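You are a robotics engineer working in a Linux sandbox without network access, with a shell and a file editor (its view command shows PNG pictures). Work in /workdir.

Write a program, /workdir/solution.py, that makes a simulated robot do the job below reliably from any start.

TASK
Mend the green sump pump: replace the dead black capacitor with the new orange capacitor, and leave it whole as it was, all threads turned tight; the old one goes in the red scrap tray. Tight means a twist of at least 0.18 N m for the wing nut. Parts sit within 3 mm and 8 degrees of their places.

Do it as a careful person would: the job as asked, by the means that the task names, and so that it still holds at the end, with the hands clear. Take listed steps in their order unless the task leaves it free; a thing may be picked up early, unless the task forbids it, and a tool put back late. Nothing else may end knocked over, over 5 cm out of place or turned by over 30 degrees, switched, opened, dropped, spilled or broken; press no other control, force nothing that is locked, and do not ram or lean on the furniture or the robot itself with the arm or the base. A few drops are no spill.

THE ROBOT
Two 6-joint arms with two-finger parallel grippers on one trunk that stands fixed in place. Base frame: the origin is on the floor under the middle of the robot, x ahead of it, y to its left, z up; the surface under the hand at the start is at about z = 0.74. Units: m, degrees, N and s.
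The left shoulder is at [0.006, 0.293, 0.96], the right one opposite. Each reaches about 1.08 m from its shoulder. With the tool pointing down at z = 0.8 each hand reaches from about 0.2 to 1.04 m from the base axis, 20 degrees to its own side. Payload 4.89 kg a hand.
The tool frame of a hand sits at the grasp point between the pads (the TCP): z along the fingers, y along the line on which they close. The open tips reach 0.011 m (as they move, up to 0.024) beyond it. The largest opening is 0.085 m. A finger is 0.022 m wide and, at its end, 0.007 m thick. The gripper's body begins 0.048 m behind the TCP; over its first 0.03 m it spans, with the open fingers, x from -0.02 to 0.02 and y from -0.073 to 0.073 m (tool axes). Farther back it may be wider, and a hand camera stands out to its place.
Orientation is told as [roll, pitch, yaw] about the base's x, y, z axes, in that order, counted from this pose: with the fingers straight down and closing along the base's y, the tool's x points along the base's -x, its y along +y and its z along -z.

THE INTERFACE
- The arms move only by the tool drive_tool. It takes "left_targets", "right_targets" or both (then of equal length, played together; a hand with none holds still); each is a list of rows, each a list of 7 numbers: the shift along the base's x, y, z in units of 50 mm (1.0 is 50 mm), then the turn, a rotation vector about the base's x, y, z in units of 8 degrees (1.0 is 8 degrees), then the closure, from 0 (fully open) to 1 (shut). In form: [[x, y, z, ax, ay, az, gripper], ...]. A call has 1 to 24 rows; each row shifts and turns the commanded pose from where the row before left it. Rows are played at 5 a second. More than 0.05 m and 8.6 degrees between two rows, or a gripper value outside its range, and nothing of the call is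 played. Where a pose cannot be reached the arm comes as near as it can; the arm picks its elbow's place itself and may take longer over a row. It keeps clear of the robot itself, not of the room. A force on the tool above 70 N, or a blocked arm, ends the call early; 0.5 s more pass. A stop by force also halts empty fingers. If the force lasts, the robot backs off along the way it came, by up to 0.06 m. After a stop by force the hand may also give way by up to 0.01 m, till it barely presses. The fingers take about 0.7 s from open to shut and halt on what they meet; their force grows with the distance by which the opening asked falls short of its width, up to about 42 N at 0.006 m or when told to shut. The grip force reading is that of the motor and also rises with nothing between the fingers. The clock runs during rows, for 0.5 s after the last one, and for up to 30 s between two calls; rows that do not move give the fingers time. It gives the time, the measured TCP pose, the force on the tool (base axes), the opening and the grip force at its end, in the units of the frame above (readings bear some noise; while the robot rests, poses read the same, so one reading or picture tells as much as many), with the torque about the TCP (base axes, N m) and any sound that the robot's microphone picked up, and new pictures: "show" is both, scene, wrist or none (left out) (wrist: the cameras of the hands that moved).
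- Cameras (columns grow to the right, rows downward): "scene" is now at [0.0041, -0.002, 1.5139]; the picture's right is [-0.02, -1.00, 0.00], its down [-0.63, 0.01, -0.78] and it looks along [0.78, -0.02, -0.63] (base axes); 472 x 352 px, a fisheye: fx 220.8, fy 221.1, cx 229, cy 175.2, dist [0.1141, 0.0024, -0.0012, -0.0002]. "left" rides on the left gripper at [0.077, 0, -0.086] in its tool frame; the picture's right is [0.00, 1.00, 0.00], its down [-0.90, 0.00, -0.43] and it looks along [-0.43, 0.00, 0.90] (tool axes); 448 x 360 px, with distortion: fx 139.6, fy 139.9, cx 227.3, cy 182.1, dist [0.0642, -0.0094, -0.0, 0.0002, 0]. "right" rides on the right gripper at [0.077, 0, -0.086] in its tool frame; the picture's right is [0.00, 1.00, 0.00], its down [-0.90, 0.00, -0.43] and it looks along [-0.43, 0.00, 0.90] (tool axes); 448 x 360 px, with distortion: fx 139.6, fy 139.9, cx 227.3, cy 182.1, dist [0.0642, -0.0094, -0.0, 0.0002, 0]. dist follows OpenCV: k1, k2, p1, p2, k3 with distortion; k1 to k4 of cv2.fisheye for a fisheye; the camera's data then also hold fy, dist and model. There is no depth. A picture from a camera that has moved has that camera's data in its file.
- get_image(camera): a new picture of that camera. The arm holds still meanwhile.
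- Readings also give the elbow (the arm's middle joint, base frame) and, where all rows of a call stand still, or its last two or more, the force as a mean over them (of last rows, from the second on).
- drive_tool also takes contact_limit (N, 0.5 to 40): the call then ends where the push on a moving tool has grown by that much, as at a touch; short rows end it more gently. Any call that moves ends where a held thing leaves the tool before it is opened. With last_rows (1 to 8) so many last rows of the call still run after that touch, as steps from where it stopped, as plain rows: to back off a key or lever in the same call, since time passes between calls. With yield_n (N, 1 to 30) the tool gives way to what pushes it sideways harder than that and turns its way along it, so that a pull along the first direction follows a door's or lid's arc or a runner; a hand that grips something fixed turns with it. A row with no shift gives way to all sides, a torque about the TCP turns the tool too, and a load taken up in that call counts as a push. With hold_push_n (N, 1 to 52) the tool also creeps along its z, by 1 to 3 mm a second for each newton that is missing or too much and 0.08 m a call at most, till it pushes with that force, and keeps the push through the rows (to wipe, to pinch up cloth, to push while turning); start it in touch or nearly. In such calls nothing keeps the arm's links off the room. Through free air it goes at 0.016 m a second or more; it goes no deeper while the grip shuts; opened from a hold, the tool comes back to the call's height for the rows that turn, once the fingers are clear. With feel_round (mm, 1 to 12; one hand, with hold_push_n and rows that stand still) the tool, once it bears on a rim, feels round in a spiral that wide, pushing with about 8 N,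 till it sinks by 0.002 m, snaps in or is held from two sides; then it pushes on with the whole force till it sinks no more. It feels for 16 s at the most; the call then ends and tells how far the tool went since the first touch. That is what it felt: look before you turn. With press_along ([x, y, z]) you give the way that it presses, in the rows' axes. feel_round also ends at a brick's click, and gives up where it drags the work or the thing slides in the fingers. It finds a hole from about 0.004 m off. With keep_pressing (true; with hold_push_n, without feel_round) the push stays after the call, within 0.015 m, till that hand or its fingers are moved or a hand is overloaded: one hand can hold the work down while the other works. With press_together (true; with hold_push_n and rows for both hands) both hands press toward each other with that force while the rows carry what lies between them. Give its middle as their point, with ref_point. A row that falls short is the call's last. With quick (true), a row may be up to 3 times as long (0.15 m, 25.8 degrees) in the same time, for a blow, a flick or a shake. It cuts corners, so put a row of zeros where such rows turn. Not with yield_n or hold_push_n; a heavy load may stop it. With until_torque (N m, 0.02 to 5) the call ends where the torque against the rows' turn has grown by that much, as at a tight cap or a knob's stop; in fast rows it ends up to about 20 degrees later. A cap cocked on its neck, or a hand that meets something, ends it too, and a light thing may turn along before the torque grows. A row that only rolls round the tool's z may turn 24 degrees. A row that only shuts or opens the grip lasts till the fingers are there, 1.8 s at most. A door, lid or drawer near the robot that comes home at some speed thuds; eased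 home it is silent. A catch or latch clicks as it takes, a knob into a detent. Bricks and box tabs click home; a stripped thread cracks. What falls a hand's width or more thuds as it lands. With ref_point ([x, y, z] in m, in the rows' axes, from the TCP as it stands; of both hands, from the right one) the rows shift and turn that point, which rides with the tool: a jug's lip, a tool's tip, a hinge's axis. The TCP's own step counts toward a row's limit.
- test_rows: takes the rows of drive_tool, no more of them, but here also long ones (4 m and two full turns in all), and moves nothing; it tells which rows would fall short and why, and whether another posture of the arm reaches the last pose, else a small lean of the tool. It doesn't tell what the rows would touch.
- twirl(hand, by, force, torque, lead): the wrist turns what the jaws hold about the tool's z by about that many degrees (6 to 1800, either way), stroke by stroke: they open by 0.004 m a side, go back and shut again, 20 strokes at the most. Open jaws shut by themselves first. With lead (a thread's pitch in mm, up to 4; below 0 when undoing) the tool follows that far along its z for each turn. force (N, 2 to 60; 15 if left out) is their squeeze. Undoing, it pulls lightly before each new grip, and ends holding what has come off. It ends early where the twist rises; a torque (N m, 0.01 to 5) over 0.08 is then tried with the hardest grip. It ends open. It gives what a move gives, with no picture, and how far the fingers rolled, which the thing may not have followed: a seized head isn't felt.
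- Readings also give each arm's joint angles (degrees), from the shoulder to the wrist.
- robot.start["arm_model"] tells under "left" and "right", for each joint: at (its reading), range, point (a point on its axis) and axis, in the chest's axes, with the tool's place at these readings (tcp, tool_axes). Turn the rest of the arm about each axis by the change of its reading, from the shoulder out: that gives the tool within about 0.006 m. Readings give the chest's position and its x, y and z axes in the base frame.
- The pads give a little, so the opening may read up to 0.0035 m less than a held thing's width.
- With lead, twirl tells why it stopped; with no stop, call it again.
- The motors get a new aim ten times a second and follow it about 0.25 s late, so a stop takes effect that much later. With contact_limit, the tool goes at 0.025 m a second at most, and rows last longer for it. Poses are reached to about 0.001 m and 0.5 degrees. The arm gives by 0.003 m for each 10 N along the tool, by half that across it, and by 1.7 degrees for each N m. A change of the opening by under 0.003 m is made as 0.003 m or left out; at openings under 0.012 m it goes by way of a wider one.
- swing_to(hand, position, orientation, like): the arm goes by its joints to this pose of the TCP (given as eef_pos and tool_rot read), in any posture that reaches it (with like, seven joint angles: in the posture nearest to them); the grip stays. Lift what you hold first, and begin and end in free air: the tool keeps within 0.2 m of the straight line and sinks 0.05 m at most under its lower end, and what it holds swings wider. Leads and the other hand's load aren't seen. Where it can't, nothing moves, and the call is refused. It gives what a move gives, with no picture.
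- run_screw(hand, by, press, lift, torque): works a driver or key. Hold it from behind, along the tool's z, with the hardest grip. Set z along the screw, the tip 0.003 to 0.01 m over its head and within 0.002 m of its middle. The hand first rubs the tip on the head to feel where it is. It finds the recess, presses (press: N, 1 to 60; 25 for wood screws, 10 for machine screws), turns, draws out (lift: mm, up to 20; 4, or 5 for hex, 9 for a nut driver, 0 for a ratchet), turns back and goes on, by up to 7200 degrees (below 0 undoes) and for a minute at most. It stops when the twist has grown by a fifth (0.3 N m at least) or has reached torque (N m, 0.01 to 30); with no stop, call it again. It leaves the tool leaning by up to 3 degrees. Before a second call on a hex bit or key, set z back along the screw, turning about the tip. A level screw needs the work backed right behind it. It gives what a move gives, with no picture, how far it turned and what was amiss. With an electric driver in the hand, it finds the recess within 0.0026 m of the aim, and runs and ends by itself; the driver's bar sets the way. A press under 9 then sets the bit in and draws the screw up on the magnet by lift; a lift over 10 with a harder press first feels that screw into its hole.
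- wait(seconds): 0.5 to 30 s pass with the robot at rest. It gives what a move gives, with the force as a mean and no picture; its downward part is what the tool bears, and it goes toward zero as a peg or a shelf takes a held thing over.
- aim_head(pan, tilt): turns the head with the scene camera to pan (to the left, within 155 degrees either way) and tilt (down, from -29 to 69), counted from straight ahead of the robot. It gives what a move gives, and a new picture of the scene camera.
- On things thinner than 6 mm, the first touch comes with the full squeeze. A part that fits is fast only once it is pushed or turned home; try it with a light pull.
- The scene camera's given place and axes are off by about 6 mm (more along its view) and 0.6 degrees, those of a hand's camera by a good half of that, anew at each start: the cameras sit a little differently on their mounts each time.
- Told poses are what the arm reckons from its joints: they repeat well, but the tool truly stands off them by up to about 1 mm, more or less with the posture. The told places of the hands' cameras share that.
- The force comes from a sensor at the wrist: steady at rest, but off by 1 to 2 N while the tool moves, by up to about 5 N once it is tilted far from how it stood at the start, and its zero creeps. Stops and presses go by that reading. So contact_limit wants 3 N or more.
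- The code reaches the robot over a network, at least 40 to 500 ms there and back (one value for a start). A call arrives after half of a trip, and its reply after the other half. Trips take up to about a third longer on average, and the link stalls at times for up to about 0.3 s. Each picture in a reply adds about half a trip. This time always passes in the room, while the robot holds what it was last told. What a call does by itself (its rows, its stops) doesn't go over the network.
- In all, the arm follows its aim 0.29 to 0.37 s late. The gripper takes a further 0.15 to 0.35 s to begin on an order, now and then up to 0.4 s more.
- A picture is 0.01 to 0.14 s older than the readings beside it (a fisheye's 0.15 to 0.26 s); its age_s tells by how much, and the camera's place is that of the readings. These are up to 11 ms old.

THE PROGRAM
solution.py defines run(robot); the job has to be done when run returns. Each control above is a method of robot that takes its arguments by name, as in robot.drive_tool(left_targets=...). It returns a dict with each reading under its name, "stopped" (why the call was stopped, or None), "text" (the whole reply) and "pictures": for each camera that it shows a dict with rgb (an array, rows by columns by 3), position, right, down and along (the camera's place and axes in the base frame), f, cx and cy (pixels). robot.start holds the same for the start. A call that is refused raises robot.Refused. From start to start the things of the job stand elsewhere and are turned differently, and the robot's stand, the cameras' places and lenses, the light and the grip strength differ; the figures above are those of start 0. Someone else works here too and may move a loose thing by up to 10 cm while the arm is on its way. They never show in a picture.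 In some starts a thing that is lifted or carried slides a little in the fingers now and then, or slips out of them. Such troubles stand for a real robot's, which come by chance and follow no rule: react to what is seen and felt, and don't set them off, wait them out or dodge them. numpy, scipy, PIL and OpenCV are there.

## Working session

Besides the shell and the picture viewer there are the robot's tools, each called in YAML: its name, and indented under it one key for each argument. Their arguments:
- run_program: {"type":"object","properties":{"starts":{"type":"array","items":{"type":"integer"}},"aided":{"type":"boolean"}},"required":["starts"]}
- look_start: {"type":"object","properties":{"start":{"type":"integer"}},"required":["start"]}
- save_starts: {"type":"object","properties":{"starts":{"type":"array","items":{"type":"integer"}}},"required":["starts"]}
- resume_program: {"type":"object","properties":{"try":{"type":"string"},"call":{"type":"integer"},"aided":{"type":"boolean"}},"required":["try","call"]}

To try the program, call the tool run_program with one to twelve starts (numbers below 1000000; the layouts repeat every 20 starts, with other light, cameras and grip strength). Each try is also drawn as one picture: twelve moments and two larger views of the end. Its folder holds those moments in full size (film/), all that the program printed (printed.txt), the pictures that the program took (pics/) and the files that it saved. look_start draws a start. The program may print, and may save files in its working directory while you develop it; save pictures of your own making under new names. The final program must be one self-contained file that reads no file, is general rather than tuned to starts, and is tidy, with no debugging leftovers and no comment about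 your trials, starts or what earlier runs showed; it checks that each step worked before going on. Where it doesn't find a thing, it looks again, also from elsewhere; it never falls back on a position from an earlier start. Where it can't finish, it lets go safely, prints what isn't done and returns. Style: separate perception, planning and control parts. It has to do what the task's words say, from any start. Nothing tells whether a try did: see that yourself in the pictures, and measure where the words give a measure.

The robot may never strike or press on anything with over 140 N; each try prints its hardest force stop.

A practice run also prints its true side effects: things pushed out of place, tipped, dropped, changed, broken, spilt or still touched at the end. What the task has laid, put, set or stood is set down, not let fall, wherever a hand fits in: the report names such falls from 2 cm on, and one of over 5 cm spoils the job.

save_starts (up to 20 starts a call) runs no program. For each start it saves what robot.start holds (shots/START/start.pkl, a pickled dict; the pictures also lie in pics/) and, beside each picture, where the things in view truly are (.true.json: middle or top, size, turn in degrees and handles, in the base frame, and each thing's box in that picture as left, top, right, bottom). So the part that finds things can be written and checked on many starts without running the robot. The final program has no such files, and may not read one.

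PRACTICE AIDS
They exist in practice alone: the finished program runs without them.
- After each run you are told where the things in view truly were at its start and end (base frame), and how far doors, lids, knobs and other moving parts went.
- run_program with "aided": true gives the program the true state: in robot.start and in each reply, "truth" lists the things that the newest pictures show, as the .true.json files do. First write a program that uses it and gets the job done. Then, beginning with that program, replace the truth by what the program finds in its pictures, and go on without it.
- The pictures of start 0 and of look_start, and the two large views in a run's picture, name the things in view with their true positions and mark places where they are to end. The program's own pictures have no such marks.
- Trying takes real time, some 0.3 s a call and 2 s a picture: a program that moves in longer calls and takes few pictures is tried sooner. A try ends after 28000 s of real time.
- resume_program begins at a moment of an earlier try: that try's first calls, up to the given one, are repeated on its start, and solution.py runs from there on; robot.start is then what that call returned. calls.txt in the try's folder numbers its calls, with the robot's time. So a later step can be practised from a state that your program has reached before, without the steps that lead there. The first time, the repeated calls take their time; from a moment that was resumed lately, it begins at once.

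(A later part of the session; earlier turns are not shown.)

```bash
cd /workdir; cat src/c_planning.py src/d_arm.py
```

```text
# ======================================================================================
# Planning
# ======================================================================================

STEEP = 25.0              # lean from which a hand counts as steep
ALL_PITCHES = (0, 10, -10, 20, -20, 28, -30, 35, -40, -50, -58)     # the camera is low at those above 0


@dataclass(frozen=True)
class Grasp:
    """How a hand stands at a part: its roll, and its tilt about the line on which the jaws close."""
    side: str
    yaw: float
    pitch: float = 0.0
    tight: bool = False       # for a corner: the jaws open less, and the hand may brush past things

    @property
    def lean(self):
        return self.pitch * unit(self.yaw)[:2]

    @property
    def axes(self):
        return tool_axes(self.yaw, self.lean)

    @property
    def corner(self):
        """How much lower than its middle the corner of a fingertip is."""
        return 0.011 * abs(unit(self.pitch)[1])

    def tcp(self, width, foot, tips):
        """TCP that brings the fingertips so high over foot, when the jaws are so wide."""
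        bite = 0.003
        return foot + UP * (tips + bite) - self.axes[:, 2] * (fingertip_reach(width) - bite)

    def snug(self, part):
        """Tells whether the pads meet the part where they should; if not, they catch it as it comes."""
        return not part.period or abs(wrap(self.yaw - part.yaw, 180)) < 1 or part.fitted

    def opening(self, part):
        if self.snug(part) and not self.tight:
            return part.kind.opening
        return np.ptp(part.corners @ self.axes[:, 1]) + (0.010 if self.tight else 0.020)

    def on(self, part):
        """TCP at which the jaws are shut on the part. Leaning fingers take a low part with their lower corners."""
        kind, spot, tips = part.kind, part.pos, part.kind.tips
        if part.tilt:
            lying = LYING[kind][part.tilt]
            spot, tips = at_height(part.point(lying.along) if self.snug(part) else part.middle, part.base[2]), lying.tips
        rise = max(0.0, min(tips, 0.0012) + self.corner - tips)
        ahead = rise * np.sign(self.pitch) * unit(self.yaw)
        return self.tcp(kind.width if self.snug(part) else 0.015, spot + ahead, tips + rise)

    def over(self, part):
        """TCP from which the hand looks at the part."""
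        tcp = self.tcp(part.kind.width, at_height(part.middle, part.top), 0.02 + self.corner)
        return within_reach(self.side, tcp, self.axes)


@dataclass(frozen=True)
class Route:
    """The grasps with which a part is taken up and put at its goal."""
    take: Grasp
    put: Grasp
    goal: np.ndarray
    cost: float


def upright(lean):
    """The lean with which a hand travels and rolls: none instead of a steep one."""
    return np.asarray(lean, float) * (np.linalg.norm(lean) < STEEP)


def up_to(pitch):
    return np.arange(-pitch, pitch + 0.1, 1.5)


def first(options):
    return next(filter(None, options), None)


def heading(side, tcp):
    """Tool yaw at which the wrist's last joint stands in the middle of its range."""
    offset = tcp[:2] - ARM_AXIS[side]
    aside = np.degrees(np.arcsin(min(1.0, WRIST_ASIDE / np.linalg.norm(offset))))
    return bearing(offset) + (aside if side == 'left' else -aside)


def arm_joints(side, tcp, axes):
    """The shoulder, the forearm's end, and the wrist's two joints after that."""
    wrist = tcp - WRIST * axes[:, 2]
    plane = heading(side, wrist)
    outward, upward = axes[:, 2] @ unit(plane), axes[2, 2]
    knuckle = wrist + 0.1 * (upward * unit(plane) - outward * UP) / np.hypot(outward, upward)
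    end = knuckle + WRIST_ASIDE * unit(plane + (90 if side == 'left' else -90))
    return at_height(ARM_AXIS[side], SHOULDER), end, knuckle, wrist


def spare_reach(side, tcp, axes):
    """How much farther the arm could stretch at this pose."""
    shoulder, end, _, _ = arm_joints(side, tcp, axes)
    return np.sqrt(max((UPPER_ARM + FOREARM) ** 2 - (end[2] - SHOULDER) ** 2, 0.0)) - flat_distance(end, shoulder)


def within_reach(side, tcp, axes):
    """The point, drawn toward the arm as far as it has to be."""
    offset = np.append(tcp[:2] - ARM_AXIS[side], 0.0)
    return tcp - offset / np.linalg.norm(offset) * max(0.0, 0.006 - spare_reach(side, tcp, axes))


def column(side, tcp, axes, top):
    """Points on the way from tcp up to the height top, as straight as the arm reaches. A steep hand backs out."""
    heights = np.linspace(tcp[2], top, int(np.ceil(max(top - tcp[2], 0.0) / 0.04)) + 1)
    foot = tcp - 0.07 * axes[:, 2] * (-axes[2, 2] < unit(STEEP)[0])
    return [tcp] + [within_reach(side, at_height(foot, z), axes) for z in heights[1:]]


def hand_spheres(opening):
    """Spheres (x, y, z, radius in the tool's frame) that enclose fingers, body and camera."""
    y = opening / 2
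    fingers = [(x, y + 0.004, z, 0.006) for x in (-0.006, 0.006) for z in (0.018, 0.009, 0.0)]
    links = [(0, y + 0.007, -0.012, 0.012), (0, y + 0.014, -0.030, 0.017), (0, 0.028 + y / 2, -0.052, 0.022),
             (0, 0.048, -0.075, 0.022), *((-0.040, 0.005, z, 0.017) for z in (-0.098, -0.120, -0.142))]
    body = [(0, 0, -0.075, 0.028), (0, 0, -0.105, 0.039), (0, 0, -0.140, 0.040), (0, 0, -0.180, 0.043),
            (0.076, 0, -0.104, 0.028), (0.065, 0, -0.130, 0.030)]
    return np.array([(x, side * y, z, r) for x, y, z, r in fingers + links for side in (1, -1)] + body, float)


def arm_spheres(side, tcp, axes):
    """Spheres (x, y, z, radius) that enclose the wrist and the forearm."""
    shoulder, end, knuckle, wrist = arm_joints(side, tcp, axes)
    span = np.linalg.norm(shoulder - end)
    bend = np.degrees(np.arccos(min(1.0, (FOREARM ** 2 + span ** 2 - UPPER_ARM ** 2) / (2 * FOREARM * span))))
    slope = bend + np.degrees(np.arcsin((SHOULDER - end[2]) / span))
    elbow = end + FOREARM * attitude(bearing(shoulder - end), -slope)[:, 0]
    middles = np.vstack([np.linspace(*ends, count) for *ends, count in ((wrist, knuckle, 3), (knuckle, end, 3), (end, elbow, 7))])
    return np.column_stack([middles, np.full(len(middles), 0.058)])


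def pillars(part):
    """A part as upright cylinders (offset from its base, radius, height)."""
    kind, along = part.kind, unit(part.yaw)
    if kind is COVER:
        ears = [(part.axes @ ear, 0.012, ear[2]) for ear in EARS]
        return [(0.0, 0.056, LID), *ears, *((x * along, 0.012, kind.height) for x in (-0.022, 0.0, 0.022))]
    if kind is BAR:
        return [(x * along, 0.010, kind.height) for x in np.linspace(-0.032, 0.032, 6)]
    spread = max(kind.height / 2 - 0.013, 0.0) if part.tilt % 180 else 0.0
    return [(x * along, kind.radius + 0.002, part.top - part.base[2]) for x in {-spread, spread}]


def nearest_side(*places):
    """The arm that has less far to go to the farthest of these places."""
    return min(ARM_AXIS, key=lambda side: max(flat_distance(place, ARM_AXIS[side]) for place in places))


def clear_of_other_arm(side, spots):
    return np.linalg.norm(spots[..., :2] - REST['left' if side == 'right' else 'right'][:2], axis=-1) > 0.30


class Bench:
    """What stands on the table, as upright cylinders (x, y, radius, top, bottom), and ways among them."""

    def __init__(self, centre, parts, tray):
        self.centre, self.yaw = centre, 0.0
        self.parts, self.tray = parts, tray
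        self.views = []

    def on_pump(self, x, y, z):
        return self.centre + about_z(self.yaw) @ np.array([x, y, z])

    def stud(self, index, z):
        return self.centre + STUD_CIRCLE * unit(self.yaw + 120 * index) + UP * z

    def in_tray(self, point):
        tray = self.tray
        return tray.pos is not None and bool(np.all(np.abs(about_z(-tray.yaw) @ (point - tray.pos))[:2] < TRAY_HALF))

    def floor(self, point):
        return at_height(point, TABLE + (TRAY_FLOOR if self.in_tray(point) else 0.0))

    def landings(self, part):
        """Where a part may have come to lie: on the table, the cover or the open pump, as (middle, radius)."""
        cover = next(other for other in self.parts if other.kind is COVER)
        places = [(self.centre + (*WORK_AREA.mean(axis=0), 0.0), 0.55)]
        if part.kind in (NUT, BAR, CAP):
            places.append((cover.pos + UP * LID, 0.08))
        if part.kind is not TRAY and not cover.fitted:
            places.append((self.centre + UP * (DECK + 0.02), 0.08))
        return places

    def admits(self, view, seen, part):
        """Tells whether a sighting can be of this part: it is in the work area, and not of some other thing."""
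        others = [other for other in self.parts if other is not part and other.pos is not None]
        if seen.aloft:
            return all(flat_distance(seen.middle, other.middle) > 0.02 for other in others if other.kind is part.kind)
        things = [self.centre + ring(0.058, 0.0, DECK)]
        if part.kind not in (COVER, TRAY):
            things += [other.corners for other in others]
        offset = (seen.middle - self.centre)[:2]
        return bool(np.all((offset > WORK_AREA[0]) & (offset < WORK_AREA[1]))) and not any(
            view.hides(points, seen.base) for points in things)

    def cylinders(self, skip):
        """The pump with its pipe, cord, posts and studs, the next job's things, the parts and the tray's rim."""
        rows = [(*self.on_pump(x, y, 0)[:2], radius, TABLE + top, TABLE) for x, y, radius, top in (
            (0.0, 0.0, 0.062, 0.06), (0.0, 0.0, 0.056, DECK), (0.045, -0.080, 0.024, 0.10), (0.040, 0.066, 0.020, DECK),
            (0.0, 0.033, 0.004, 0.187), (0.0, -0.033, 0.004, 0.187), (0.0, WORK_AREA[1, 1] + 0.27, 0.25, 0.14))]
        for index in range(3):
            x, y, deck = self.stud(index, DECK)
            rows += [(x, y, 0.012, deck, deck - 0.03), (x, y, 0.004, deck + 0.06, deck)]
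        for part in self.parts:
            if part is not skip and part.pos is not None:
                floor = part.base[2]
                rows += [(*(part.base + offset)[:2], radius, floor + top, floor) for offset, radius, top in pillars(part)]
        tray = self.tray
        if tray.pos is not None:
            rim = [(x, y) for x, y in product(np.linspace(-1, 1, 17), repeat=2) if max(abs(x), abs(y)) == 1]
            rim = tray.pos[:2] + (np.array(rim) * TRAY_HALF) @ about_z(tray.yaw)[:2, :2].T
            rows += [(x, y, 0.004, TABLE + TRAY.height, TABLE) for x, y in rim] + [(*tray.pos[:2], 0.06, 0.0, 0.0)]
        return np.array(rows)

    @staticmethod
    def clearance(side, tcp, axes, opening, cylinders):
        """Least gap between the hand and the cylinders, or between the arm and these or the table."""
        hand, arm = hand_spheres(opening), arm_spheres(side, tcp, axes)
        spheres = np.vstack([np.column_stack([tcp + hand[:, :3] @ axes.T, hand[:, 3]]), arm])
        aside = np.linalg.norm(spheres[:, None, :2] - cylinders[:, :2], axis=2) - cylinders[:, 2]
        above = np.maximum(spheres[:, 2:3] - cylinders[:, 3], cylinders[:, 4] - spheres[:, 2:3])
        gaps = np.hypot(np.maximum(aside, 0), np.maximum(above, 0)) + np.minimum(np.maximum(aside, above), 0)
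        return float((gaps - spheres[:, 3:]).min(initial=(arm[:, 2] - arm[:, 3]).min() - TABLE))

    def cruise_height(self, start, goal, hang, skip):
        """TCP height at which the hand, and a load that hangs so far below it, clears the way."""
        cylinders = self.cylinders(skip)
        way = np.linspace(start[:2], goal[:2], 30)
        aside = np.linalg.norm(way[:, None] - cylinders[:, :2], axis=2).min(axis=0) - cylinders[:, 2]
        top = cylinders[aside < 0.11, 3].max(initial=TABLE + 0.02)
        return max(top + 0.015 + hang, min(start[2], goal[2]))

    def cramped(self, side, points, axes, opening, skip):
        """Tells whether the hand passes close by something at one of these points."""
        cylinders = self.cylinders(skip)
        return any(self.clearance(side, point, axes, opening, cylinders) < 0.012 for point in points)

    def room_to_roll(self, part, grasp, start, end):
        """Tells whether the hand can roll from start to end over the part. The leaflet stands behind the pump."""
        if part.fitted:
            return True
        tcp, cylinders = grasp.over(part), self.cylinders(part)
        return (part.aloft or part.pos[0] < self.centre[0] + 0.03) and all(
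            self.clearance(grasp.side, tcp, tool_axes(yaw, grasp.lean), part.kind.opening, cylinders) > 0.008
            for yaw in np.linspace(start, end, 13))

    def rate(self, grasp, part, tcp, floor, opening):
        """Cost of this grasp at this TCP, over a floor of this height or else in the pump. None if it can't be done."""
        axes = grasp.axes
        if abs(wrap(grasp.yaw - heading(grasp.side, tcp - WRIST * axes[:, 2]))) > ROLL_RANGE - 12:
            return None
        if spare_reach(grasp.side, tcp + UP * (0.05 if floor else part.kind.draw), axes) < 0.008:
            return None
        if not floor:
            return abs(grasp.pitch)
        cylinders = self.cylinders(part)
        cylinders = cylinders[cylinders[:, 3] > floor + (0.012 if floor > TABLE + 0.03 else 0.0)]
        if tcp[0] - WRIST * axes[0, 2] > self.centre[0] + WORK_AREA[1, 0] + 0.04:
            return None
        room = 1.0
        shutting = [(tcp, opening - by) for by in (0.0, 0.01, 0.02)]
        for point, width in shutting + [(point, opening) for point in column(grasp.side, tcp + UP * 0.04, axes, TABLE + 0.27)]:
            room = min(room, self.clearance(grasp.side, point, axes, width, cylinders))
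            if room < (-0.005 if grasp.tight else 0.003):
                return None
        camera_away = 3 * (1 - unit(grasp.yaw)[0]) if tcp[0] > self.centre[0] - 0.05 else 0.0
        return abs(grasp.pitch) + camera_away + 1000 * max(0.0, 0.025 - room)

    def yaws(self, part, in_pump):
        """Tool yaws at which the jaws fit the part, in the pump or as it is on the table."""
        if part.kind is NUT and in_pump:
            return [bearing(part.home - self.centre) + turn + flip for turn in (0, -20, 20) for flip in (0, 180)]
        if in_pump:
            return [self.yaw + 90, self.yaw - 90]
        return [part.yaw, part.yaw + 180] if part.period else list(np.arange(-180.0, 180.0, 15.0))

    def rated(self, part, grasps):
        """Those of the grasps with which the part can be taken up, with their costs."""
        floor = None if part.fitted else part.base[2]
        costs = [(self.rate(grasp, part, grasp.on(part), floor, grasp.opening(part)), grasp)
                 for grasp in grasps if grasp.opening(part) <= FULL_OPENING]
        return [(cost + 30 * (not grasp.snug(part)), grasp) for cost, grasp in costs if cost is not None]

    def best_route(self, part, takes, puts, goal, tips, facing=(0.0, 180.0)):
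        """Cheapest route from one of the rated grasps takes to one of the grasps puts; None if there is none.

        The part has to end with the yaw that facing gives, within the margin that it gives.
        """
        routes = []
        floor = None if goal is part.home else goal[2]
        for put in puts if takes else ():
            tcp = put.tcp(part.kind.width, goal, max(tips, put.corner))
            put_cost = self.rate(put, part, tcp, floor, part.kind.opening)
            for take_cost, take in takes if put_cost is not None else ():
                turn = wrap(put.yaw - take.yaw)
                if abs(wrap(part.yaw + turn - facing[0])) <= facing[1]:
                    cost = take_cost + put_cost + abs(turn) / 200 + abs(wrap(take.yaw)) / 2000
                    routes.append(Route(take, put, goal, cost))
        return min(routes, key=lambda route: route.cost, default=None)

    def plan_transfer(self, side, part, goal, pitches, snug=True, tight=False):
        """Route on which the part keeps its tilt, with the hand as upright as can be."""
        best, facing = None, (0.0, 180.0)
        take_yaws = self.yaws(part, part.fitted) if snug else part.yaw + np.arange(0.0, 360.0, 15.0)
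        put_yaws = self.yaws(part, True) if goal is part.home else take_yaws[0] + np.arange(0.0, 360.0, 15.0)
        if part.kind is COVER and goal is part.home:
            facing = (self.yaw + 90, 90.0)
        elif part.tilt and part.period and part.kind is not OLD and snug:
            facing = (bearing(goal - self.centre), 30.0)
        for pitch in sorted(pitches, key=abs):
            if best and best.cost <= 2 * abs(pitch):
                break
            takes = self.rated(part, [Grasp(side, yaw, pitch, tight) for yaw in take_yaws])
            puts = [Grasp(side, yaw, pitch) for yaw in put_yaws]
            route = self.best_route(part, takes, puts, goal, 0.0 if part.tilt else part.kind.tips, facing)
            if route and (best is None or route.cost < best.cost):
                best = route
        return best

    def plan_righting(self, side, part, goal):
        """Route on which a part that has tipped over is turned toward upright."""
        lying = LYING[part.kind][part.tilt] if part.tilt else None
        if not lying or not lying.pitches or part.aloft:
            return None
        yaws = [part.yaw + 180] if part.tilt % 180 else self.yaws(part, False)
        takes = self.rated(part, [Grasp(side, yaw, lying.pitches[0]) for yaw in yaws])
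        turns = [sign * turn for turn in (90, 70, 110, 50, 130) for sign in (1, -1)]
        puts = [Grasp(side, heading(side, goal) + turn, lying.pitches[1]) for turn in turns]
        return self.best_route(part, takes, puts, goal, 0.0)

    def plan_parking(self, part, sides, next_side):
        """Route by which one of these arms brings the part to where the next one can take it.

        Best is a route that rights it. For a part in a tight corner, any grip with a leaning hand will do.
        """
        options = [(side, place) for side in sides for place in self.parking_places(part, {side, next_side})]
        route = (first(self.plan_righting(side, part, place) for side, place in options)
                 or first(self.plan_transfer(side, part, place, up_to(12 if part.fitted else 24))
                          for side, place in options))
        if route or part.fitted:
            return route
        return first(self.plan_transfer(side, part, place, ALL_PITCHES, part.kind in (CAP, COVER), tight)
                     for tight in (False, True) for side, place in options)

    def plan_set_down(self, part, grasp, places):
        """Route to the first of these places that a part which is held with this grasp can be brought to."""
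        puts = [Grasp(grasp.side, grasp.yaw + turn, grasp.pitch) for turn in np.arange(0.0, 360.0, 15.0)]
        tips = 0.0 if part.tilt else part.kind.tips
        return first(self.best_route(part, [(0.0, grasp)], puts, place, tips) for place in places)

    def pump_grasp(self, side, part):
        """The most upright grasp with which the hand reaches a part in the pump."""
        yaws = sorted(self.yaws(part, True), key=lambda yaw: abs(wrap(yaw - heading(side, part.home))))
        for pitch, yaw in product(np.arange(0.0, 18.1, 1.5), yaws):
            grasp = Grasp(side, yaw, pitch)
            if self.rate(grasp, part, grasp.tcp(part.kind.width, part.home, part.kind.tips), None, 0.0) is not None:
                return grasp
        raise Failure(f'the {part.kind.name} is out of reach')

    def parking_places(self, part, sides):
        """Bare spots between the robot and the pump that the hands named reach, the best first."""
        grid = np.mgrid[-0.30:0.031:0.01, -0.30:0.301:0.01].reshape(2, -1).T
        spots = self.centre[:2] + grid
        usable = spots[:, 0] > 0.30
        for side in sides:
            usable &= np.abs(np.linalg.norm(spots - ARM_AXIS[side], axis=1) - 0.59) < 0.23
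            usable &= clear_of_other_arm(side, spots)
        crowding = np.zeros(len(spots))
        for x, y, radius, top, _ in self.cylinders(part):
            gap = np.hypot(spots[:, 0] - x, spots[:, 1] - y) - radius
            wanted = max(0.125 if top > TABLE + 0.10 else 0.06, part.kind.radius + 0.035)
            usable &= gap > part.kind.radius + 0.015
            crowding = np.maximum(crowding, wanted - gap)
        footprint = np.vstack([ring(radius, TABLE) for radius in np.linspace(0.0, part.kind.radius + 0.04, 4)])
        spots, grid, crowding = spots[usable], grid[usable], crowding[usable]
        points = np.pad(spots, ((0, 0), (0, 1)))[:, None] + footprint
        strange = 1 - np.any([view.shows('wood', points) for view in self.views], axis=0).mean(axis=1)
        own_side = np.mean([ARM_AXIS[side] for side in sides], axis=0)
        cost = np.linalg.norm(grid, axis=1) + 0.3 * np.linalg.norm(spots - own_side, axis=1)
        places = []
        for spot in spots[np.argsort(cost + 20 * crowding + 2 * np.maximum(strange - 0.05, 0.0))]:
            if len(places) < 5 and all(flat_distance(spot, place) > 0.06 for place in places):
                places.append(at_height(spot, TABLE))
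        return places

    def lookouts(self, side, near):
        """Poses (TCP, yaw) high over the bench from which to search it, beginning over near."""
        offsets = ((0.02, 0.0), (-0.10, -0.19), (-0.10, 0.19), (0.08, 0.20), (0.08, -0.20), (-0.22, 0.0))
        spots = [near[:2] + (0.0, y) for y in (0.05, -0.05)] + [self.centre[:2] + offset for offset in offsets]
        spots = [within_reach(side, at_height(spot, TABLE + 0.31), tool_axes(0.0)) for spot in spots]
        return [(spot, yaw) for yaw in (0.0, 150.0) for spot in spots if clear_of_other_arm(side, spot)]


# ======================================================================================
# Control: one arm
# ======================================================================================

class Arm:
    """Queues rows for one arm, plays them, and keeps track of the pose that was commanded."""

    def __init__(self, robot, side):
        self.robot, self.side = robot, side
        self.reply = robot.start
        self.rows = []
        self.opening = FULL_OPENING
        self.camera_shifts = []
        self._adopt_readings()

    def reading(self, name):
        return np.asarray(self.reply[f'{self.side}_{name}'], float)

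    @property
    def pos(self):
        return self.reading('eef_pos')

    @property
    def axes(self):
        return Rotation.from_euler('xyz', self.reading('tool_rot'), degrees=True).as_matrix() @ tool_axes(0.0)

    @property
    def width(self):
        return float(self.reading('width'))

    @property
    def force(self):
        return self.reading('ft_force')

    @property
    def twist(self):
        """Torque with which a held thing resists being turned clockwise."""
        return float(-self.reading('torque') @ self.axes[:, 2])

    @property
    def camera_shift(self):
        """How far the hand's camera has been found to sit off its told place, in the tool's frame."""
        return np.median(self.camera_shifts, axis=0) if self.camera_shifts else np.zeros(3)

    def holds(self, kind, snug):
        if kind.squeeze:
            return self.width < kind.width + 0.004 and self.reading('finger_force') > 0.6
        return abs(self.width - kind.width) < 0.004 if snug else self.width > 0.003

    def heard(self, sound):
        return any('heard' in line and sound in line for line in self.reply['text'].splitlines())

    def _measured_attitude(self):
        axes = self.axes
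        level = axes[:2, 2]
        lean = level / max(np.linalg.norm(level), 1e-9) * np.degrees(np.arccos(min(1.0, -axes[2, 2])))
        yaw = bearing((tool_axes(0.0, lean) @ tool_axes(0.0)).T @ -axes[:, 0])
        joint = self.reading('joint angles')[-1]
        rough = heading(self.side, self.pos - WRIST * axes[:, 2]) + (joint if self.side == 'left' else -joint)
        return rough + wrap(yaw - rough), lean

    def _adopt_readings(self):
        self.aim = self.pos
        self.yaw, self.lean = self._measured_attitude()

    def _follow_readings(self):
        """Lets the commanded pose differ from the measured one by no more than the arm's play."""
        yaw, lean = self._measured_attitude()
        self.aim = self.pos + np.clip(self.aim - self.pos, -0.0005, 0.0005)
        self.yaw = yaw + np.clip(self.yaw - yaw, -0.4, 0.4)
        self.lean = lean + np.clip(self.lean - lean, -0.2, 0.2)

    def _row(self, shift, turn):
        closure = min(1.0, max(0.0, 1 - self.opening / FULL_OPENING))
        self.rows.append([float(value) for value in (*(shift / 0.05), *(turn / 8), closure)])

    def pause(self, rows=1):
        for _ in range(rows):
            self._row(np.zeros(3), np.zeros(3))
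        return self

    def jaws(self, opening):
        opening = min(opening, FULL_OPENING)
        if opening != self.opening:
            self.opening = opening
            self.pause()
        return self

    def to(self, pos=None, step=0.04, yaw=None, lean=None):
        """Queues a straight move."""
        pos = self.aim if pos is None else np.asarray(pos, float)
        yaw = self.yaw if yaw is None else yaw
        lean = self.lean if lean is None else np.asarray(lean, float)
        turn = abs(yaw - self.yaw) + np.linalg.norm(lean - self.lean)
        count = int(np.ceil(max(np.linalg.norm(pos - self.aim) / step, turn / 8, 1e-6)))
        before = tool_axes(self.yaw, self.lean)
        for share in np.arange(1, count + 1) / count:
            after = tool_axes(self.yaw + (yaw - self.yaw) * share, self.lean + (lean - self.lean) * share)
            self._row((pos - self.aim) / count, Rotation.from_matrix(after @ before.T).as_rotvec(degrees=True))
            before = after
        self.aim, self.yaw, self.lean = pos, yaw, lean
        return self

    def roll(self, yaw, step=23.5):
        """Queues a turn about the tool's own axis."""
        count = int(np.ceil(abs(yaw - self.yaw) / step))
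        for _ in range(count):
            self._row(np.zeros(3), -tool_axes(0.0, self.lean)[:, 2] * (yaw - self.yaw) / count)
        self.yaw = yaw
        return self

    def play(self, loaded=False, **options):
        """Plays what is queued. Tells what ended it early: 'touch', 'twist', 'empty', 'force' or None."""
        rows, self.rows = self.rows, []
        for first in range(0, len(rows), 24):
            self.reply = self.robot.drive_tool(**{f'{self.side}_targets': rows[first:first + 24]}, **options)
            reason = self.reply['stopped']
            if reason:
                self._adopt_readings()
                for words, name in (('as was asked', 'touch'), ('torque grew', 'twist'), ('left the tool', 'empty')):
                    if words in reason:
                        return name
                return 'force'
        if not loaded:
            self._follow_readings()
        return None

    def legal_yaw(self, yaw, tcp, lean=(0.0, 0.0)):
        """The same yaw, counted within the wrist's range at this place."""
        middle = heading(self.side, tcp - WRIST * tool_axes(0.0, lean)[:, 2])
        return middle + float(np.clip(wrap(yaw - middle), -ROLL_RANGE, ROLL_RANGE))

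    def look(self):
        """A view from the hand, in which its own fingers are left out."""
        view = View(self.robot.get_image(camera=self.side)['pictures'][self.side], self.axes @ self.camera_shift)
        tip = fingertip_reach(self.width)
        finger = np.vstack([block((-0.011, 0.011), (0.0, 0.008), [tip]), block((-0.011, 0.011), (0.0, 0.012), [tip - 0.04])])
        for side in (1, -1):
            view = view.without(self.pos + ((finger + (0.0, self.width / 2, 0.0)) * (1, side, 1)) @ self.axes.T)
        return view
```

```bash
cd /workdir; sed -n 1,330p src/e_job.py
```

```text
# ======================================================================================
# Control: the steps of the job
# ======================================================================================

ATTEMPTS = 7              # at one step
FORK_GAP = 0.008          # jaws this far apart drive the wings and leave the nut free to climb
FORK_TIPS = 0.0135
FORK_SLACK = 12.0
FORK_OPEN = 0.040
NUDGES = [(0.0, 0.0)] + [tuple(radius * unit(angle)[:2]) for radius, angles in
                         ((0.0009, (0, 180, 90, 270)), (0.0013, (45, 225, 135, 315)), (0.0021, range(0, 360, 45)))
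                         for angle in angles]


@dataclass
class Load:
    """A part in the fingers: the grasp that took it, and its foot and axes in the tool's frame."""
    part: Part
    grasp: Grasp
    snug: bool
    offset: np.ndarray
    axes: np.ndarray


class Job:
    def __init__(self, robot):
        self.robot = robot
        self.arms = {side: Arm(robot, side) for side in ARM_AXIS}
        self.bench = self.main = self.load = None
        self.arm = self.arms['left']
        self.nuts = [Part(NUT, fitted=True) for _ in range(3)]
        self.cover, self.bar, self.cap, self.old = (Part(kind, fitted=True) for kind in (COVER, BAR, CAP, OLD))
        self.new, self.tray = Part(NEW), Part(TRAY)
        self.parts = [*self.nuts, self.cover, self.bar, self.cap, self.old, self.new]
        self.misses = []

    def steps(self):
        """The job in the order of the pump's leaflet, as (name, method, part)."""
        nuts = list(enumerate(self.nuts, 1))
        return [('find the pump, the new capacitor and the tray', self.survey, None),
                *((f'take off wing nut {number}', self.remove, nut) for number, nut in nuts),
                *((f'take off the {part.kind.name}', self.remove, part) for part in (self.cover, self.bar, self.cap)),
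                ('put the dead capacitor in the tray', self.scrap, self.old),
                *((f'fit the {part.kind.name}', self.refit, part) for part in (self.new, self.cap, self.bar, self.cover)),
                *((f'fit and tighten wing nut {number}', self.refit, nut) for number, nut in nuts),
                ('check that the dead capacitor is in the tray', self.check_tray, self.old)]

    # ---------------------------------------------------------------- moving about

    def use(self, side):
        """Goes on with that arm, once the other one is out of its way."""
        if side != self.arm.side:
            self.rest()
            self.arm = self.arms[side]
        return self.arm

    def rest(self):
        self.travel(REST[self.arm.side], 0.0)

    def travel(self, tcp, yaw, lean=(0.0, 0.0), opening=None):
        """Moves to a pose by way of a height that clears everything between."""
        arm, load, side = self.arm, self.load, self.arm.side
        hang, skip = (max(0.03, np.linalg.norm(load.offset)), load.part) if load else (0.03, None)
        step, roll_step = (0.03, 14.0) if load else (0.045, 23.5)
        yaw, axes = arm.legal_yaw(yaw, tcp, lean), tool_axes(yaw, lean)
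        top = self.bench.cruise_height(arm.aim, tcp, hang, skip) if self.bench else tcp[2]
        for point in column(side, arm.aim, arm.axes, top)[1:]:
            arm.to(point, step)
        descent = column(side, tcp, axes, top)[::-1]
        leans = upright(arm.lean), upright(lean)
        ends = [within_reach(side, point, tool_axes(0.0, tilt)) for point, tilt in zip((arm.aim, descent[0]), leans)]
        middles = [heading(side, end - WRIST * tool_axes(0.0, tilt)[:, 2]) for end, tilt in zip(ends, leans)]
        if np.any(leans[0] != arm.lean):
            arm.to(ends[0], step, lean=leans[0])
        arm.roll(float(np.clip(yaw, max(middles) - ROLL_RANGE, min(middles) + ROLL_RANGE)), roll_step)
        if opening is not None:
            arm.jaws(opening)
        arm.pause().to(ends[1], step, lean=leans[1]).roll(yaw, roll_step).to(descent[0], step, lean=lean)
        options = {}
        if self.bench and self.bench.cramped(side, descent[1:], axes, max(arm.opening, arm.width), skip):
            self.expect_free(arm.pause().play())
            options = {'contact_limit': 8.0}
        for point in descent[1:]:
            arm.to(point, step)
        self.expect_free(arm.pause().play(**options))
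        if np.linalg.norm(arm.pos - tcp) > 0.002:
            self.expect_free(arm.to(tcp, 0.02, yaw, lean).pause().play(contact_limit=8.0))
            if np.linalg.norm(arm.pos - tcp) > 0.004:
                raise Mishap('the arm fell short of its goal')

    def rise(self, height):
        arm = self.arm
        self.expect_free(arm.to(within_reach(arm.side, arm.aim + UP * height, arm.axes), 0.012).pause().play())

    def holding(self):
        return self.load is not None and self.arm.holds(self.load.part.kind, self.load.snug)

    def expect_free(self, stop):
        if self.load and (stop == 'empty' or not self.holding()):
            raise Mishap(f'the {self.load.part.kind.name} left the fingers')
        if stop and stop != 'empty':
            raise Mishap('the hand met something on its way')

    def lower(self, tcp, limit, beyond=0.0, careful=()):
        """Goes down to tcp, and so far beyond it, slowly at the heights careful. Tells whether it touched."""
        arm = self.arm
        bottom = tcp[2] - beyond
        arm.to(at_height(tcp, arm.aim[2]))
        while arm.aim[2] > bottom + 1e-6:
            near = any(-0.004 < arm.aim[2] - tcp[2] - height < 0.008 for height in careful)
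            arm.to(at_height(tcp, max(bottom, arm.aim[2] - (0.0012 if near else 0.004))))
        stop = arm.pause().play(contact_limit=limit)
        self.expect_free(None if stop == 'touch' else stop)
        return stop == 'touch'

    # ---------------------------------------------------------------- looking

    def survey(self, _):
        """Finds the pump and measures its wing nuts, then finds the new capacitor and the tray."""
        for side in ARM_AXIS:
            self.use(side)
        self.rest()
        views = self.find_closed_pump()
        bench = self.bench
        self.main = nearest_side(*(nut.home for nut in self.nuts))
        self.use(self.main)
        for nut in self.nuts:
            looks = self.look_closely(nut, bench.pump_grasp(self.main, nut))
            self.measure(nut, looks)
            views += [view for view, _ in looks]
        studs = [nut.pos for nut in self.nuts]
        self.place_pump(*stud_circle(studs))
        for nut, stud in zip(self.nuts, studs):
            nut.pos, nut.home = stud, at_height(stud, TABLE + NUT.seat)
        bench.views = views
        for part in (self.new, self.tray):
            _, best, _ = best_pair([seen for view in views for seen in self.spot(view, part, *bench.landings(part)[0])])
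            if best:
                part.adopt(best)
            else:
                self.search(part, bench.centre)

    def find_closed_pump(self):
        """Looks for the pump with the head, and then from above. Gives the views that were taken."""
        views = []
        for pan, tilt in ((0, 48), (30, 48), (-30, 48), (0, 30), (0, 65)):
            views.append(View(self.robot.aim_head(pan=pan, tilt=tilt)['pictures']['scene']))
            rough = find_pump(views[-1])
            if rough is None:
                continue
            self.bench = Bench(rough, self.parts, self.tray)
            arm = self.use(nearest_side(rough + (STUD_CIRCLE, 0.0, 0.0)))
            for aside, yaw in ((0.0, 0.0), (0.05, 40.0), (-0.05, -40.0)):
                self.travel(within_reach(arm.side, rough + (0.0, aside, 0.31), tool_axes(0.0)), yaw, opening=FULL_OPENING)
                views.append(arm.look())
                pose = pump_pose(views[-1], rough)
                if pose:
                    self.place_pump(*pose)
                    return views
            self.rest()
        raise Failure('the pump was not found')

    def place_pump(self, centre, yaw):
        bench = self.bench
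        bench.centre, bench.yaw = centre, yaw
        for part in self.parts:
            part.home = bench.stud(self.nuts.index(part), NUT.seat) if part.kind is NUT else centre + UP * part.kind.seat
            if part.fitted and part.kind is NUT:
                part.pos = at_height(part.home, TABLE + NUT_TIGHT + PITCH * min(part.turns, STUD_TURNS))
            elif part.fitted:
                part.pos, part.yaw = part.home, yaw + 90

    def spot(self, view, part, near, radius):
        """Sightings of the part about near. Those count for less that are where it was sought in vain."""
        if part.kind is CAP:
            view = view.without(self.tray.corners)
        found = [seen for seen in sightings(view, part, near, radius) if part.fitted or self.bench.admits(view, seen, part)]
        for seen, (missed, place) in product(found, self.misses):
            if missed is part and np.linalg.norm(seen.middle - place) < 0.025:
                seen.agreement -= 0.15
        return found

    def sight(self, part, near, radius):
        """Takes a picture, and the part's pose from it. Tells whether it shows the part about near."""
        seen = first(self.spot(self.arm.look(), part, near, radius))
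        if seen:
            part.adopt(seen)
        return seen is not None

    def look_closely(self, part, grasp):
        """Views of a part from just above it, with the tool's axes: from two sides where there is room."""
        arm = self.arm
        stance = grasp if upright(grasp.lean).any() else Grasp(grasp.side, grasp.yaw)
        end = arm.legal_yaw(stance.yaw, stance.over(part), stance.lean)
        start = arm.legal_yaw(end + 180, stance.over(part), stance.lean)
        if not self.bench.room_to_roll(part, stance, start, end):
            self.travel(grasp.over(part), grasp.yaw, grasp.lean, grasp.opening(part))
            return [(arm.look(), arm.axes)]
        self.travel(stance.over(part), start, stance.lean, part.kind.opening)
        one = (arm.look(), arm.axes)
        self.expect_free(arm.roll(end).pause(2).play())
        return [one, (arm.look(), arm.axes)]

    def measure(self, part, looks):
        """Takes a part's pose from close views; with two, the camera's offset cancels.

        Tells whether the part lies about as it was thought to.
        """
        arm, before = self.arm, replace(part)
        near, radius = (part.base, 0.02) if part.aloft else (self.bench.floor(part.middle), 0.15)
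        found = [[seen for seen in self.spot(view, part, near, radius) if seen.tilt or part.kind is not OLD]
                 for view, _ in looks]
        if not any(found):
            raise Mishap(f'the {part.kind.name} is not where it was')
        best = max((seen[0] for seen in found if seen), key=lambda seen: seen.agreement)
        _, *pair = best_pair([seen for some in found for seen in some if flat_distance(seen.middle, best.middle) < 0.025])
        if pair[0]:
            axes = [looks[seen in found[1]][1] for seen in pair]
            best, offset = merged(pair[0], axes[0], pair[1], axes[1])
            if np.linalg.norm(arm.camera_shift - offset) < 0.009 and (part.fitted or not part.aloft and not best.tilt):
                arm.camera_shifts.append(arm.camera_shift - offset)
        part.adopt(best)
        turned = abs(wrap(part.yaw - before.yaw, 180)) if part.period else 0.0
        return flat_distance(part.middle, before.middle) < 0.015 and part.tilt == before.tilt and turned < 25

    def search(self, part, near):
        """Looks the bench over from above, beginning at near, till two pictures agree on the part."""
        seen = []
        for number, (tcp, yaw) in enumerate(self.bench.lookouts(self.arm.side, near)):
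            self.travel(tcp, yaw, opening=None if self.load else FULL_OPENING)
            view = self.arm.look()
            for landing in self.bench.landings(part):
                seen += self.spot(view, part, *landing)
            merit, best, other = best_pair(seen)
            if merit > 0.95 - 0.045 * number:
                found = triangulated(best, other) if best.aloft else best
                if not found.aloft or self.bench.admits(view, found, part):
                    return part.adopt(found)
                seen.remove(best)
        raise Failure(f'the {part.kind.name} was not found')

    def load_sag(self):
        arm, load = self.arm, self.load
        return sag(arm.look(), load.part.kind, arm.pos + arm.axes @ load.offset, arm.axes @ load.axes, -UP)

    # ---------------------------------------------------------------- handling parts

    def grip(self, part, grasp):
        """Lowers the open jaws around a part and shuts them on it. On the pump, they feel for what it lies on."""
        arm, kind, tcp, opening = self.arm, part.kind, grasp.on(part), grasp.opening(part)
        yaw = arm.legal_yaw(grasp.yaw, tcp, grasp.lean)
        if abs(yaw - arm.yaw) > 20 or np.linalg.norm(grasp.lean - arm.lean) > 10 or flat_distance(tcp, arm.pos) > 0.03:
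            self.travel(grasp.over(part), yaw, grasp.lean, opening)
        self.expect_free(arm.jaws(opening).to(at_height(tcp, arm.aim[2]), yaw=yaw, lean=grasp.lean).play())
        unsure = 0.008 if part.aloft and not part.fitted else 0.0
        if self.lower(tcp, 5.0, beyond=unsure):
            if arm.pos[2] > tcp[2] + unsure - 0.001:
                raise Mishap(f'the fingers met something above the {kind.name}')
            arm.to(arm.aim + UP * (fingertip_reach(kind.width) - fingertip_reach(opening) + 0.002))
        snug = grasp.snug(part) and not unsure
        arm.jaws(kind.squeeze).pause(2).play(loaded=True)
        if kind is BAR and snug and abs(arm.width - BAR.height) < 0.002:
            arm.jaws(0.02).to(arm.aim + UP * 0.009).to(arm.aim + arm.axes[:, 1] * 0.016, 0.004).play(contact_limit=8.0)
            raise Mishap('the clamp bar stood on its edge, and was tipped over')
        if not arm.holds(kind, snug):
            raise Mishap(f'the fingers did not close on the {kind.name}')
        held = replace(part, yaw=grasp.yaw + 180 * round(wrap(part.yaw - grasp.yaw) / 180) if snug else part.yaw)
        offset = arm.axes.T @ (held.middle - arm.pos) * (1, 0, 1) - grasp.axes.T @ (held.middle - held.pos)
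        self.load = Load(part, grasp, snug, offset, grasp.axes.T @ held.axes)

    def lift(self):
        """Draws the held part straight up, clear of where it sat."""
        arm, part = self.arm, self.load.part
        start = arm.aim
        arm.to(start + UP * min(0.012, part.kind.entry + 0.006), 0.003)
        arm.to(start + UP * (part.kind.draw if part.aloft else 0.03), 0.012)
        stop = arm.play() if self.load.snug else arm.play(contact_limit=12.0)
        part.fitted = False
        if stop == 'touch':
            self.load = None
            raise Mishap(f'the {part.kind.name} is caught on something')
        self.expect_free(stop)

    def take(self, part, plan):
        """Measures a part and grips it, on the route that plan() gives. Gives that route, or None."""
        route = plan()
        for _ in range(3):
            if route is None or part.fitted:
                break
            self.use(route.take.side)
            settled = self.measure(part, self.look_closely(part, route.take))
            route = plan()
            if settled and route and route.take.side == self.arm.side:
                break
        if route:
            self.use(route.take.side)
            self.grip(part, route.take)
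        return route

    def carry(self, route, height):
        """Brings the held part that high over its goal. Gives the TCP at which it would rest there."""
        load, grasp = self.load, route.put
        axes = grasp.axes @ load.axes
        foot = route.goal + UP * foot_height(load.part.kind, axes) - axes[:, 2] * (0.5, 0.5, 0.0) * load.part.kind.height
        tcp = foot - grasp.axes @ load.offset
        self.travel(tcp + UP * height, grasp.yaw, grasp.lean)
        return tcp

    def release(self):
        """Opens the jaws and draws them up off the part."""
        arm, load, self.load = self.arm, self.load, None
        kind = load.part.kind
        arm.jaws(max(kind.opening, arm.width + 0.015)).pause().play()
        self.rise(kind.height - kind.tips + 0.02)

    def set_down(self, route):
        """Sets the held part down at the route's goal, and looks how it has come to rest."""
        part = self.load.part
        if route is None:
            raise Failure(f'no place was found for the {part.kind.name}')
        tcp = self.carry(route, 0.03)
        if not self.lower(tcp, 6.0 if part.kind is COVER else 3.5, beyond=0.02, careful=[0.0]):
            raise Mishap(f'the {part.kind.name} found nothing to stand on')
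        part.adopt(Pose(part.kind, route.goal, bearing(self.arm.axes @ self.load.axes[:, 1]) - 90))
        self.release()
        if abs(route.put.pitch) > STEEP:
            self.travel(within_reach(route.put.side, route.goal + UP * 0.11, tool_axes(0.0)), route.put.yaw)
        if not self.sight(part, route.goal, 0.06):
            raise Mishap(f'the {part.kind.name} is not where it was set down')
```

```bash
cd /workdir; sed -n 331,640p src/e_job.py
```

```text
    def put_aside(self):
        """Sets the held part down on a free spot."""
        part, grasp = self.load.part, self.load.grasp
        self.set_down(self.bench.plan_set_down(part, grasp, self.bench.parking_places(part, {grasp.side, self.main})))

    def park(self, part, next_side):
        """Brings a part to a free spot at which that arm can take it up."""
        sides = [self.main] if part.fitted else sorted(ARM_AXIS, key=lambda side: side != nearest_side(part.pos))
        route = self.take(part, lambda: self.bench.plan_parking(part, sides, next_side))
        if route is None:
            raise Mishap(f'no way was found to move the {part.kind.name}')
        self.lift()
        self.set_down(route)

    def fetch(self, part, plan, side):
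        """Grips a part on the route that plan() gives. Where there is none, it first parks the part for that arm."""
        for _ in range(9):
            route = self.take(part, plan)
            if route:
                return route
            self.park(part, side)
        raise Failure(f'no way was found to bring the {part.kind.name} to its place')

    def feel_in(self, tcp):
        """Lowers the held part into its seat, and feels around for the way in if it bears on a rim."""
        arm, kind = self.arm, self.load.part.kind
        free_force = arm.force
        for nudge in NUDGES:
            goal = tcp + (*nudge, 0.0)
            for _ in range(4):
                touched = self.lower(goal, 6.0 if kind is COVER else 4.0, beyond=0.007, careful=[kind.entry, 0.0])
                if not touched and not kind.squeeze:
                    raise Mishap(f'the {kind.name} found no seat')
                if arm.pos[2] - tcp[2] < kind.play:
                    return
                push = (arm.force - free_force)[:2]
                if np.linalg.norm(push) < 1.0:
                    break
                goal = at_height(arm.pos[:2] + push / np.linalg.norm(push) * 0.0007, tcp[2])
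            self.expect_free(arm.to(at_height(arm.aim, tcp[2] + kind.entry + 0.003), 0.004).play())
        raise Mishap(f'the {kind.name} did not go in')

    def touch_top(self, part, grasp):
        """Lowers the shut fingers on a part in the pump, and notes its height. Tells whether it is there."""
        top = grasp.tcp(0.0, part.home, part.kind.height + grasp.corner)
        self.arm.jaws(0.0).play()
        touched = self.lower(top, 4.0, beyond=0.005, careful=[0.002])
        height = self.arm.pos[2] - top[2]
        there = touched and -0.0025 < height < part.kind.entry + 0.006
        if there:
            part.pos = part.home + UP * height
        return there

    def press_home(self, part, grasp):
        """Pushes a part into its seat, and checks that it is there; the clamp bar has to snap."""
        arm, kind = self.arm, part.kind
        free_force = arm.force[2]
        if not self.touch_top(part, grasp):
            raise Mishap(f'the {kind.name} is not in the pump')
        start, snapped = arm.pos[2], False
        for _ in range(16 if part.pos[2] - part.home[2] < kind.entry - 0.001 else 0):
            arm.to(arm.aim - UP * 0.002, 0.001).pause().play(loaded=True)
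            snapped = arm.heard('snap')
            if snapped or arm.force[2] - free_force > kind.press:
                break
        sunk = start - arm.pos[2]
        part.pos = part.pos - UP * sunk
        self.rise(arm.pos[2] - arm.aim[2] + 0.02)
        if part.pos[2] - part.home[2] > 0.002 or (kind is BAR and not snapped and sunk < 0.0009):
            raise Mishap(f'the {kind.name} did not go home')
        part.pos = part.home

    # ---------------------------------------------------------------- wing nuts

    @staticmethod
    def fork(nut, grasp, turns_out):
        """TCP that brings the jaws to the height of the wings of a nut that is so many turns out."""
        foot = at_height(nut.home, TABLE + NUT_TIGHT + PITCH * np.clip(turns_out, 0.0, STUD_TURNS - 1))
        return grasp.tcp(NUT.width, foot, FORK_TIPS)

    def stroke(self, yaw, step=23.5, torque=None):
        """Rolls to this yaw with the wings between the jaws. Tells whether a rising twist ended it."""
        options = {'until_torque': torque} if torque else {}
        for _ in range(4):
            stop = self.arm.jaws(FORK_GAP).roll(yaw, step).pause().play(loaded=True, contact_limit=12.0, **options)
            if stop in ('twist', None):
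                return stop == 'twist'
            if stop != 'empty':
                raise Mishap('the hand met something at a wing nut')
        return False

    def wind_back(self, tcp, yaw, lean, opening=FORK_OPEN):
        """Opens the jaws and rolls them round the standing nut."""
        self.expect_free(self.arm.jaws(opening).roll(yaw).to(tcp, lean=lean).play())

    def unscrew(self, nut):
        """Turns a wing nut off its thread, and lifts it off the stud."""
        arm, grasp = self.use(self.main), self.bench.pump_grasp(self.main, nut)
        low, high = heading(arm.side, nut.home) + np.array([-ROLL_RANGE, ROLL_RANGE])
        self.travel(grasp.over(nut), low + (nut.yaw + 90 - low) % 180, grasp.lean, FORK_OPEN)
        if not self.spot(arm.look(), nut, nut.pos, 0.006):
            raise Mishap('a wing nut is not where it was')
        if self.lower(self.fork(nut, grasp, nut.turns), 5.0):
            raise Mishap('the fingers met something above a wing nut')
        wings = arm.yaw
        if nut.turns == 0:
            self.stroke(arm.yaw + 35, 7.0)
        for extra in range(8):
            to_go = max(0.0, (STUD_TURNS - 0.3 + extra / 2 - nut.turns) * 360)
            to_go += (grasp.yaw + 90 - wings - to_go + 1) % 180 - 1
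            while to_go > 1:
                if wings > high - FORK_SLACK - 1:
                    wings -= 360
                    self.wind_back(self.fork(nut, grasp, nut.turns + 0.5), low, grasp.lean)
                end = max(low, min(high, wings + to_go + FORK_SLACK))
                if self.stroke(end, torque=0.25):
                    raise Mishap('a wing nut jams')
                turned, wings = end - FORK_SLACK - wings, end - FORK_SLACK
                to_go -= turned
                nut.turns += turned / 360
            self.wind_back(arm.aim, arm.legal_yaw(grasp.yaw, nut.home), grasp.lean, NUT.opening)
            nut.pos, nut.yaw = nut.home, grasp.yaw
            self.grip(nut, grasp)
            stop = arm.to(arm.aim + UP * 0.009, 0.002).play(contact_limit=7.0)
            if stop != 'touch':
                self.expect_free(stop)
                self.lift()
                return
            self.load = None
            wings = low + (wings - low) % 180
            arm.jaws(NUT.opening).to(self.fork(nut, grasp, nut.turns), 0.01).roll(wings).play()
        raise Failure('a wing nut does not come off')

    def tighten(self, nut, grasp):
        """Runs a nut that sits on its stud down the thread, and turns it till the twist is high enough."""
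        arm = self.arm
        low, high = heading(arm.side, nut.home) + np.array([-ROLL_RANGE, ROLL_RANGE])
        self.load, nut.turns = None, STUD_TURNS
        arm.jaws(NUT.opening).pause().play()
        arm.to(self.fork(nut, grasp, STUD_TURNS), 0.01).roll(high - (high - arm.yaw - 90) % 180).pause().play()
        zero, creep = arm.twist, 0.0
        while arm.twist - zero < TIGHT_TORQUE:
            if nut.turns < -4:
                nut.turns = STUD_TURNS
                raise Mishap('a wing nut turns without drawing tight')
            if arm.yaw < low + 1:
                back = 180.0 if creep > 0 else 2 * ROLL_RANGE
                self.wind_back(self.fork(nut, grasp, nut.turns - 0.5), arm.yaw + back, grasp.lean)
                nut.turns -= (-back % 180) / 360
            before = arm.yaw
            if creep > 0 or arm.twist - zero > 0.1:
                self.stroke(max(low, before - 5), 2.5)
                creep -= 5
            elif self.stroke(low, 23.5 if nut.turns > 2 else 14.0, 0.12):
                creep = 60.0
            nut.turns -= (before - arm.yaw) / 360
        if nut.turns > 1.5:
            raise Mishap('a wing nut drew tight too soon')
        nut.pos, nut.turns = at_height(nut.home, TABLE + NUT_TIGHT), 0.0
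        arm.jaws(FORK_OPEN).pause().play()
        self.expect_free(arm.to(grasp.over(nut), 0.012).pause().play())

    # ---------------------------------------------------------------- the steps

    def remove(self, part):
        if part.fitted and part.kind is NUT:
            self.unscrew(part)
            self.put_aside()
        elif part.aloft:
            self.park(part, self.main)

    def refit(self, part):
        """Puts a part into the pump and makes it fast. One that went in badly is taken out first."""
        self.remove(part)
        bench, kind = self.bench, part.kind

        def plan():
            return None if part.tilt else bench.plan_transfer(self.main, part, part.home, up_to(18 if kind is NUT else 6))

        route = self.fetch(part, plan, self.main)
        before = self.load_sag()
        self.lift()
        tcp = self.carry(route, kind.entry + 0.016)
        slide = self.load_sag() - before
        self.feel_in(tcp + UP * slide if slide > 0.003 and kind is not BAR else tcp)
        part.fitted, part.pos = True, part.home
        if kind is NUT:
            self.tighten(part, route.put)
        else:
            part.yaw = bench.yaw + 90
            self.release()
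            self.press_home(part, route.put)

    def find_tray(self):
        if not self.sight(self.tray, self.tray.pos, 0.15):
            self.search(self.tray, self.tray.pos)

    def scrap(self, old):
        """Sets the dead capacitor down in the middle of the tray."""
        bench = self.bench
        if bench.in_tray(old.middle):
            return

        def plan():
            sides = [self.main] if old.fitted else sorted(ARM_AXIS, key=lambda side: side != self.arm.side)
            goal = bench.floor(self.tray.pos)
            return first(bench.plan_transfer(side, old, goal, up_to(6 if old.fitted else 24)) for side in sides)

        route = self.fetch(old, plan, nearest_side(self.tray.pos))
        self.lift()
        self.carry(route, 0.09)
        self.find_tray()
        route = bench.plan_set_down(old, route.put, [bench.floor(self.tray.pos)])
        if route is None:
            raise Mishap('the tray is out of reach')
        self.set_down(route)
        if not bench.in_tray(old.middle):
            raise Mishap('the dead capacitor is not in the tray')

    def check_tray(self, old):
        self.scrap(old)
        arm = self.use(nearest_side(self.tray.pos))
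        self.travel(within_reach(arm.side, self.tray.pos + UP * 0.13, tool_axes(0.0)), 0.0, opening=FULL_OPENING)
        self.find_tray()
        if not self.sight(old, self.bench.floor(self.tray.pos), 0.07) or not self.bench.in_tray(old.middle):
            raise Mishap('the dead capacitor is not seen in the tray')

    # ---------------------------------------------------------------- when something goes wrong

    def persist(self, step, part):
        for attempt in range(ATTEMPTS):
            try:
                if attempt:
                    self.recover(part)
                return step(part)
            except Mishap as mishap:
                print(f'Trouble: {mishap}.')
        raise Failure('the trouble keeps coming back')

    def free_hand(self):
        """Sets down what the hand still holds, or draws the open jaws away. Tells whether it held something."""
        arm = self.arm
        if self.holding():
            self.lift()
            self.put_aside()
            return True
        self.load = None
        arm.jaws(max(arm.width + 0.008, FORK_OPEN)).pause().play()
        self.rise(0.04)
        return False

    def recover(self, part):
        """Frees the hand, and finds out where the part now is."""
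        slipped = self.load is not None
        if self.free_hand() or part is None:
            return
        near = self.arm.pos if slipped else part.middle
        if not slipped and not part.fitted:
            self.misses.append((part, part.middle))
        if not ((slipped or part.fitted) and self.sits_in_pump(part)):
            part.fitted = False
            self.search(part, near)

    def sits_in_pump(self, part):
        """Tells whether a part is in its seat or at the mouth of it. Small ones are looked for, the others felt for."""
        arm, kind = self.use(self.main), part.kind
        grasp = self.bench.pump_grasp(self.main, part)
        part.adopt(Pose(kind, part.home + UP * kind.entry, self.bench.yaw + 90))
        part.fitted = True
        self.travel(grasp.over(part), grasp.yaw, grasp.lean, kind.opening)
        if kind not in (NUT, BAR):
            there = self.touch_top(part, grasp)
            self.rise(0.02)
            return there
        part.pos = part.home - UP * PITCH * (STUD_TURNS - np.clip(part.turns, 0, STUD_TURNS) if kind is NUT else 0.0)
        seen = first(self.spot(arm.look(), part, part.pos, 0.008))
        if seen and kind is NUT:
            part.yaw = seen.yaw
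        return seen is not None and abs(wrap(seen.yaw - part.yaw, 180)) < 8

    def withdraw(self):
        """Leaves the hand empty and out of the way, as far as that can be done."""
        for action in [self.free_hand] * 2 * bool(self.load) + [self.free_hand, self.rest]:
            try:
                action()
            except (Mishap, Failure, self.robot.Refused) as trouble:
                print(f'Trouble: {trouble}.')


def run(robot):
    job = Job(robot)
    steps = job.steps()
    for done, (_, step, part) in enumerate(steps):
        try:
            job.persist(step, part)
        except (Failure, robot.Refused) as trouble:
            print(f'Stopped: {trouble}. Not done: ' + '; '.join(name for name, _, _ in steps[done:]) + '.')
            break
    else:
        print('The pump is mended.')
    job.withdraw()
```

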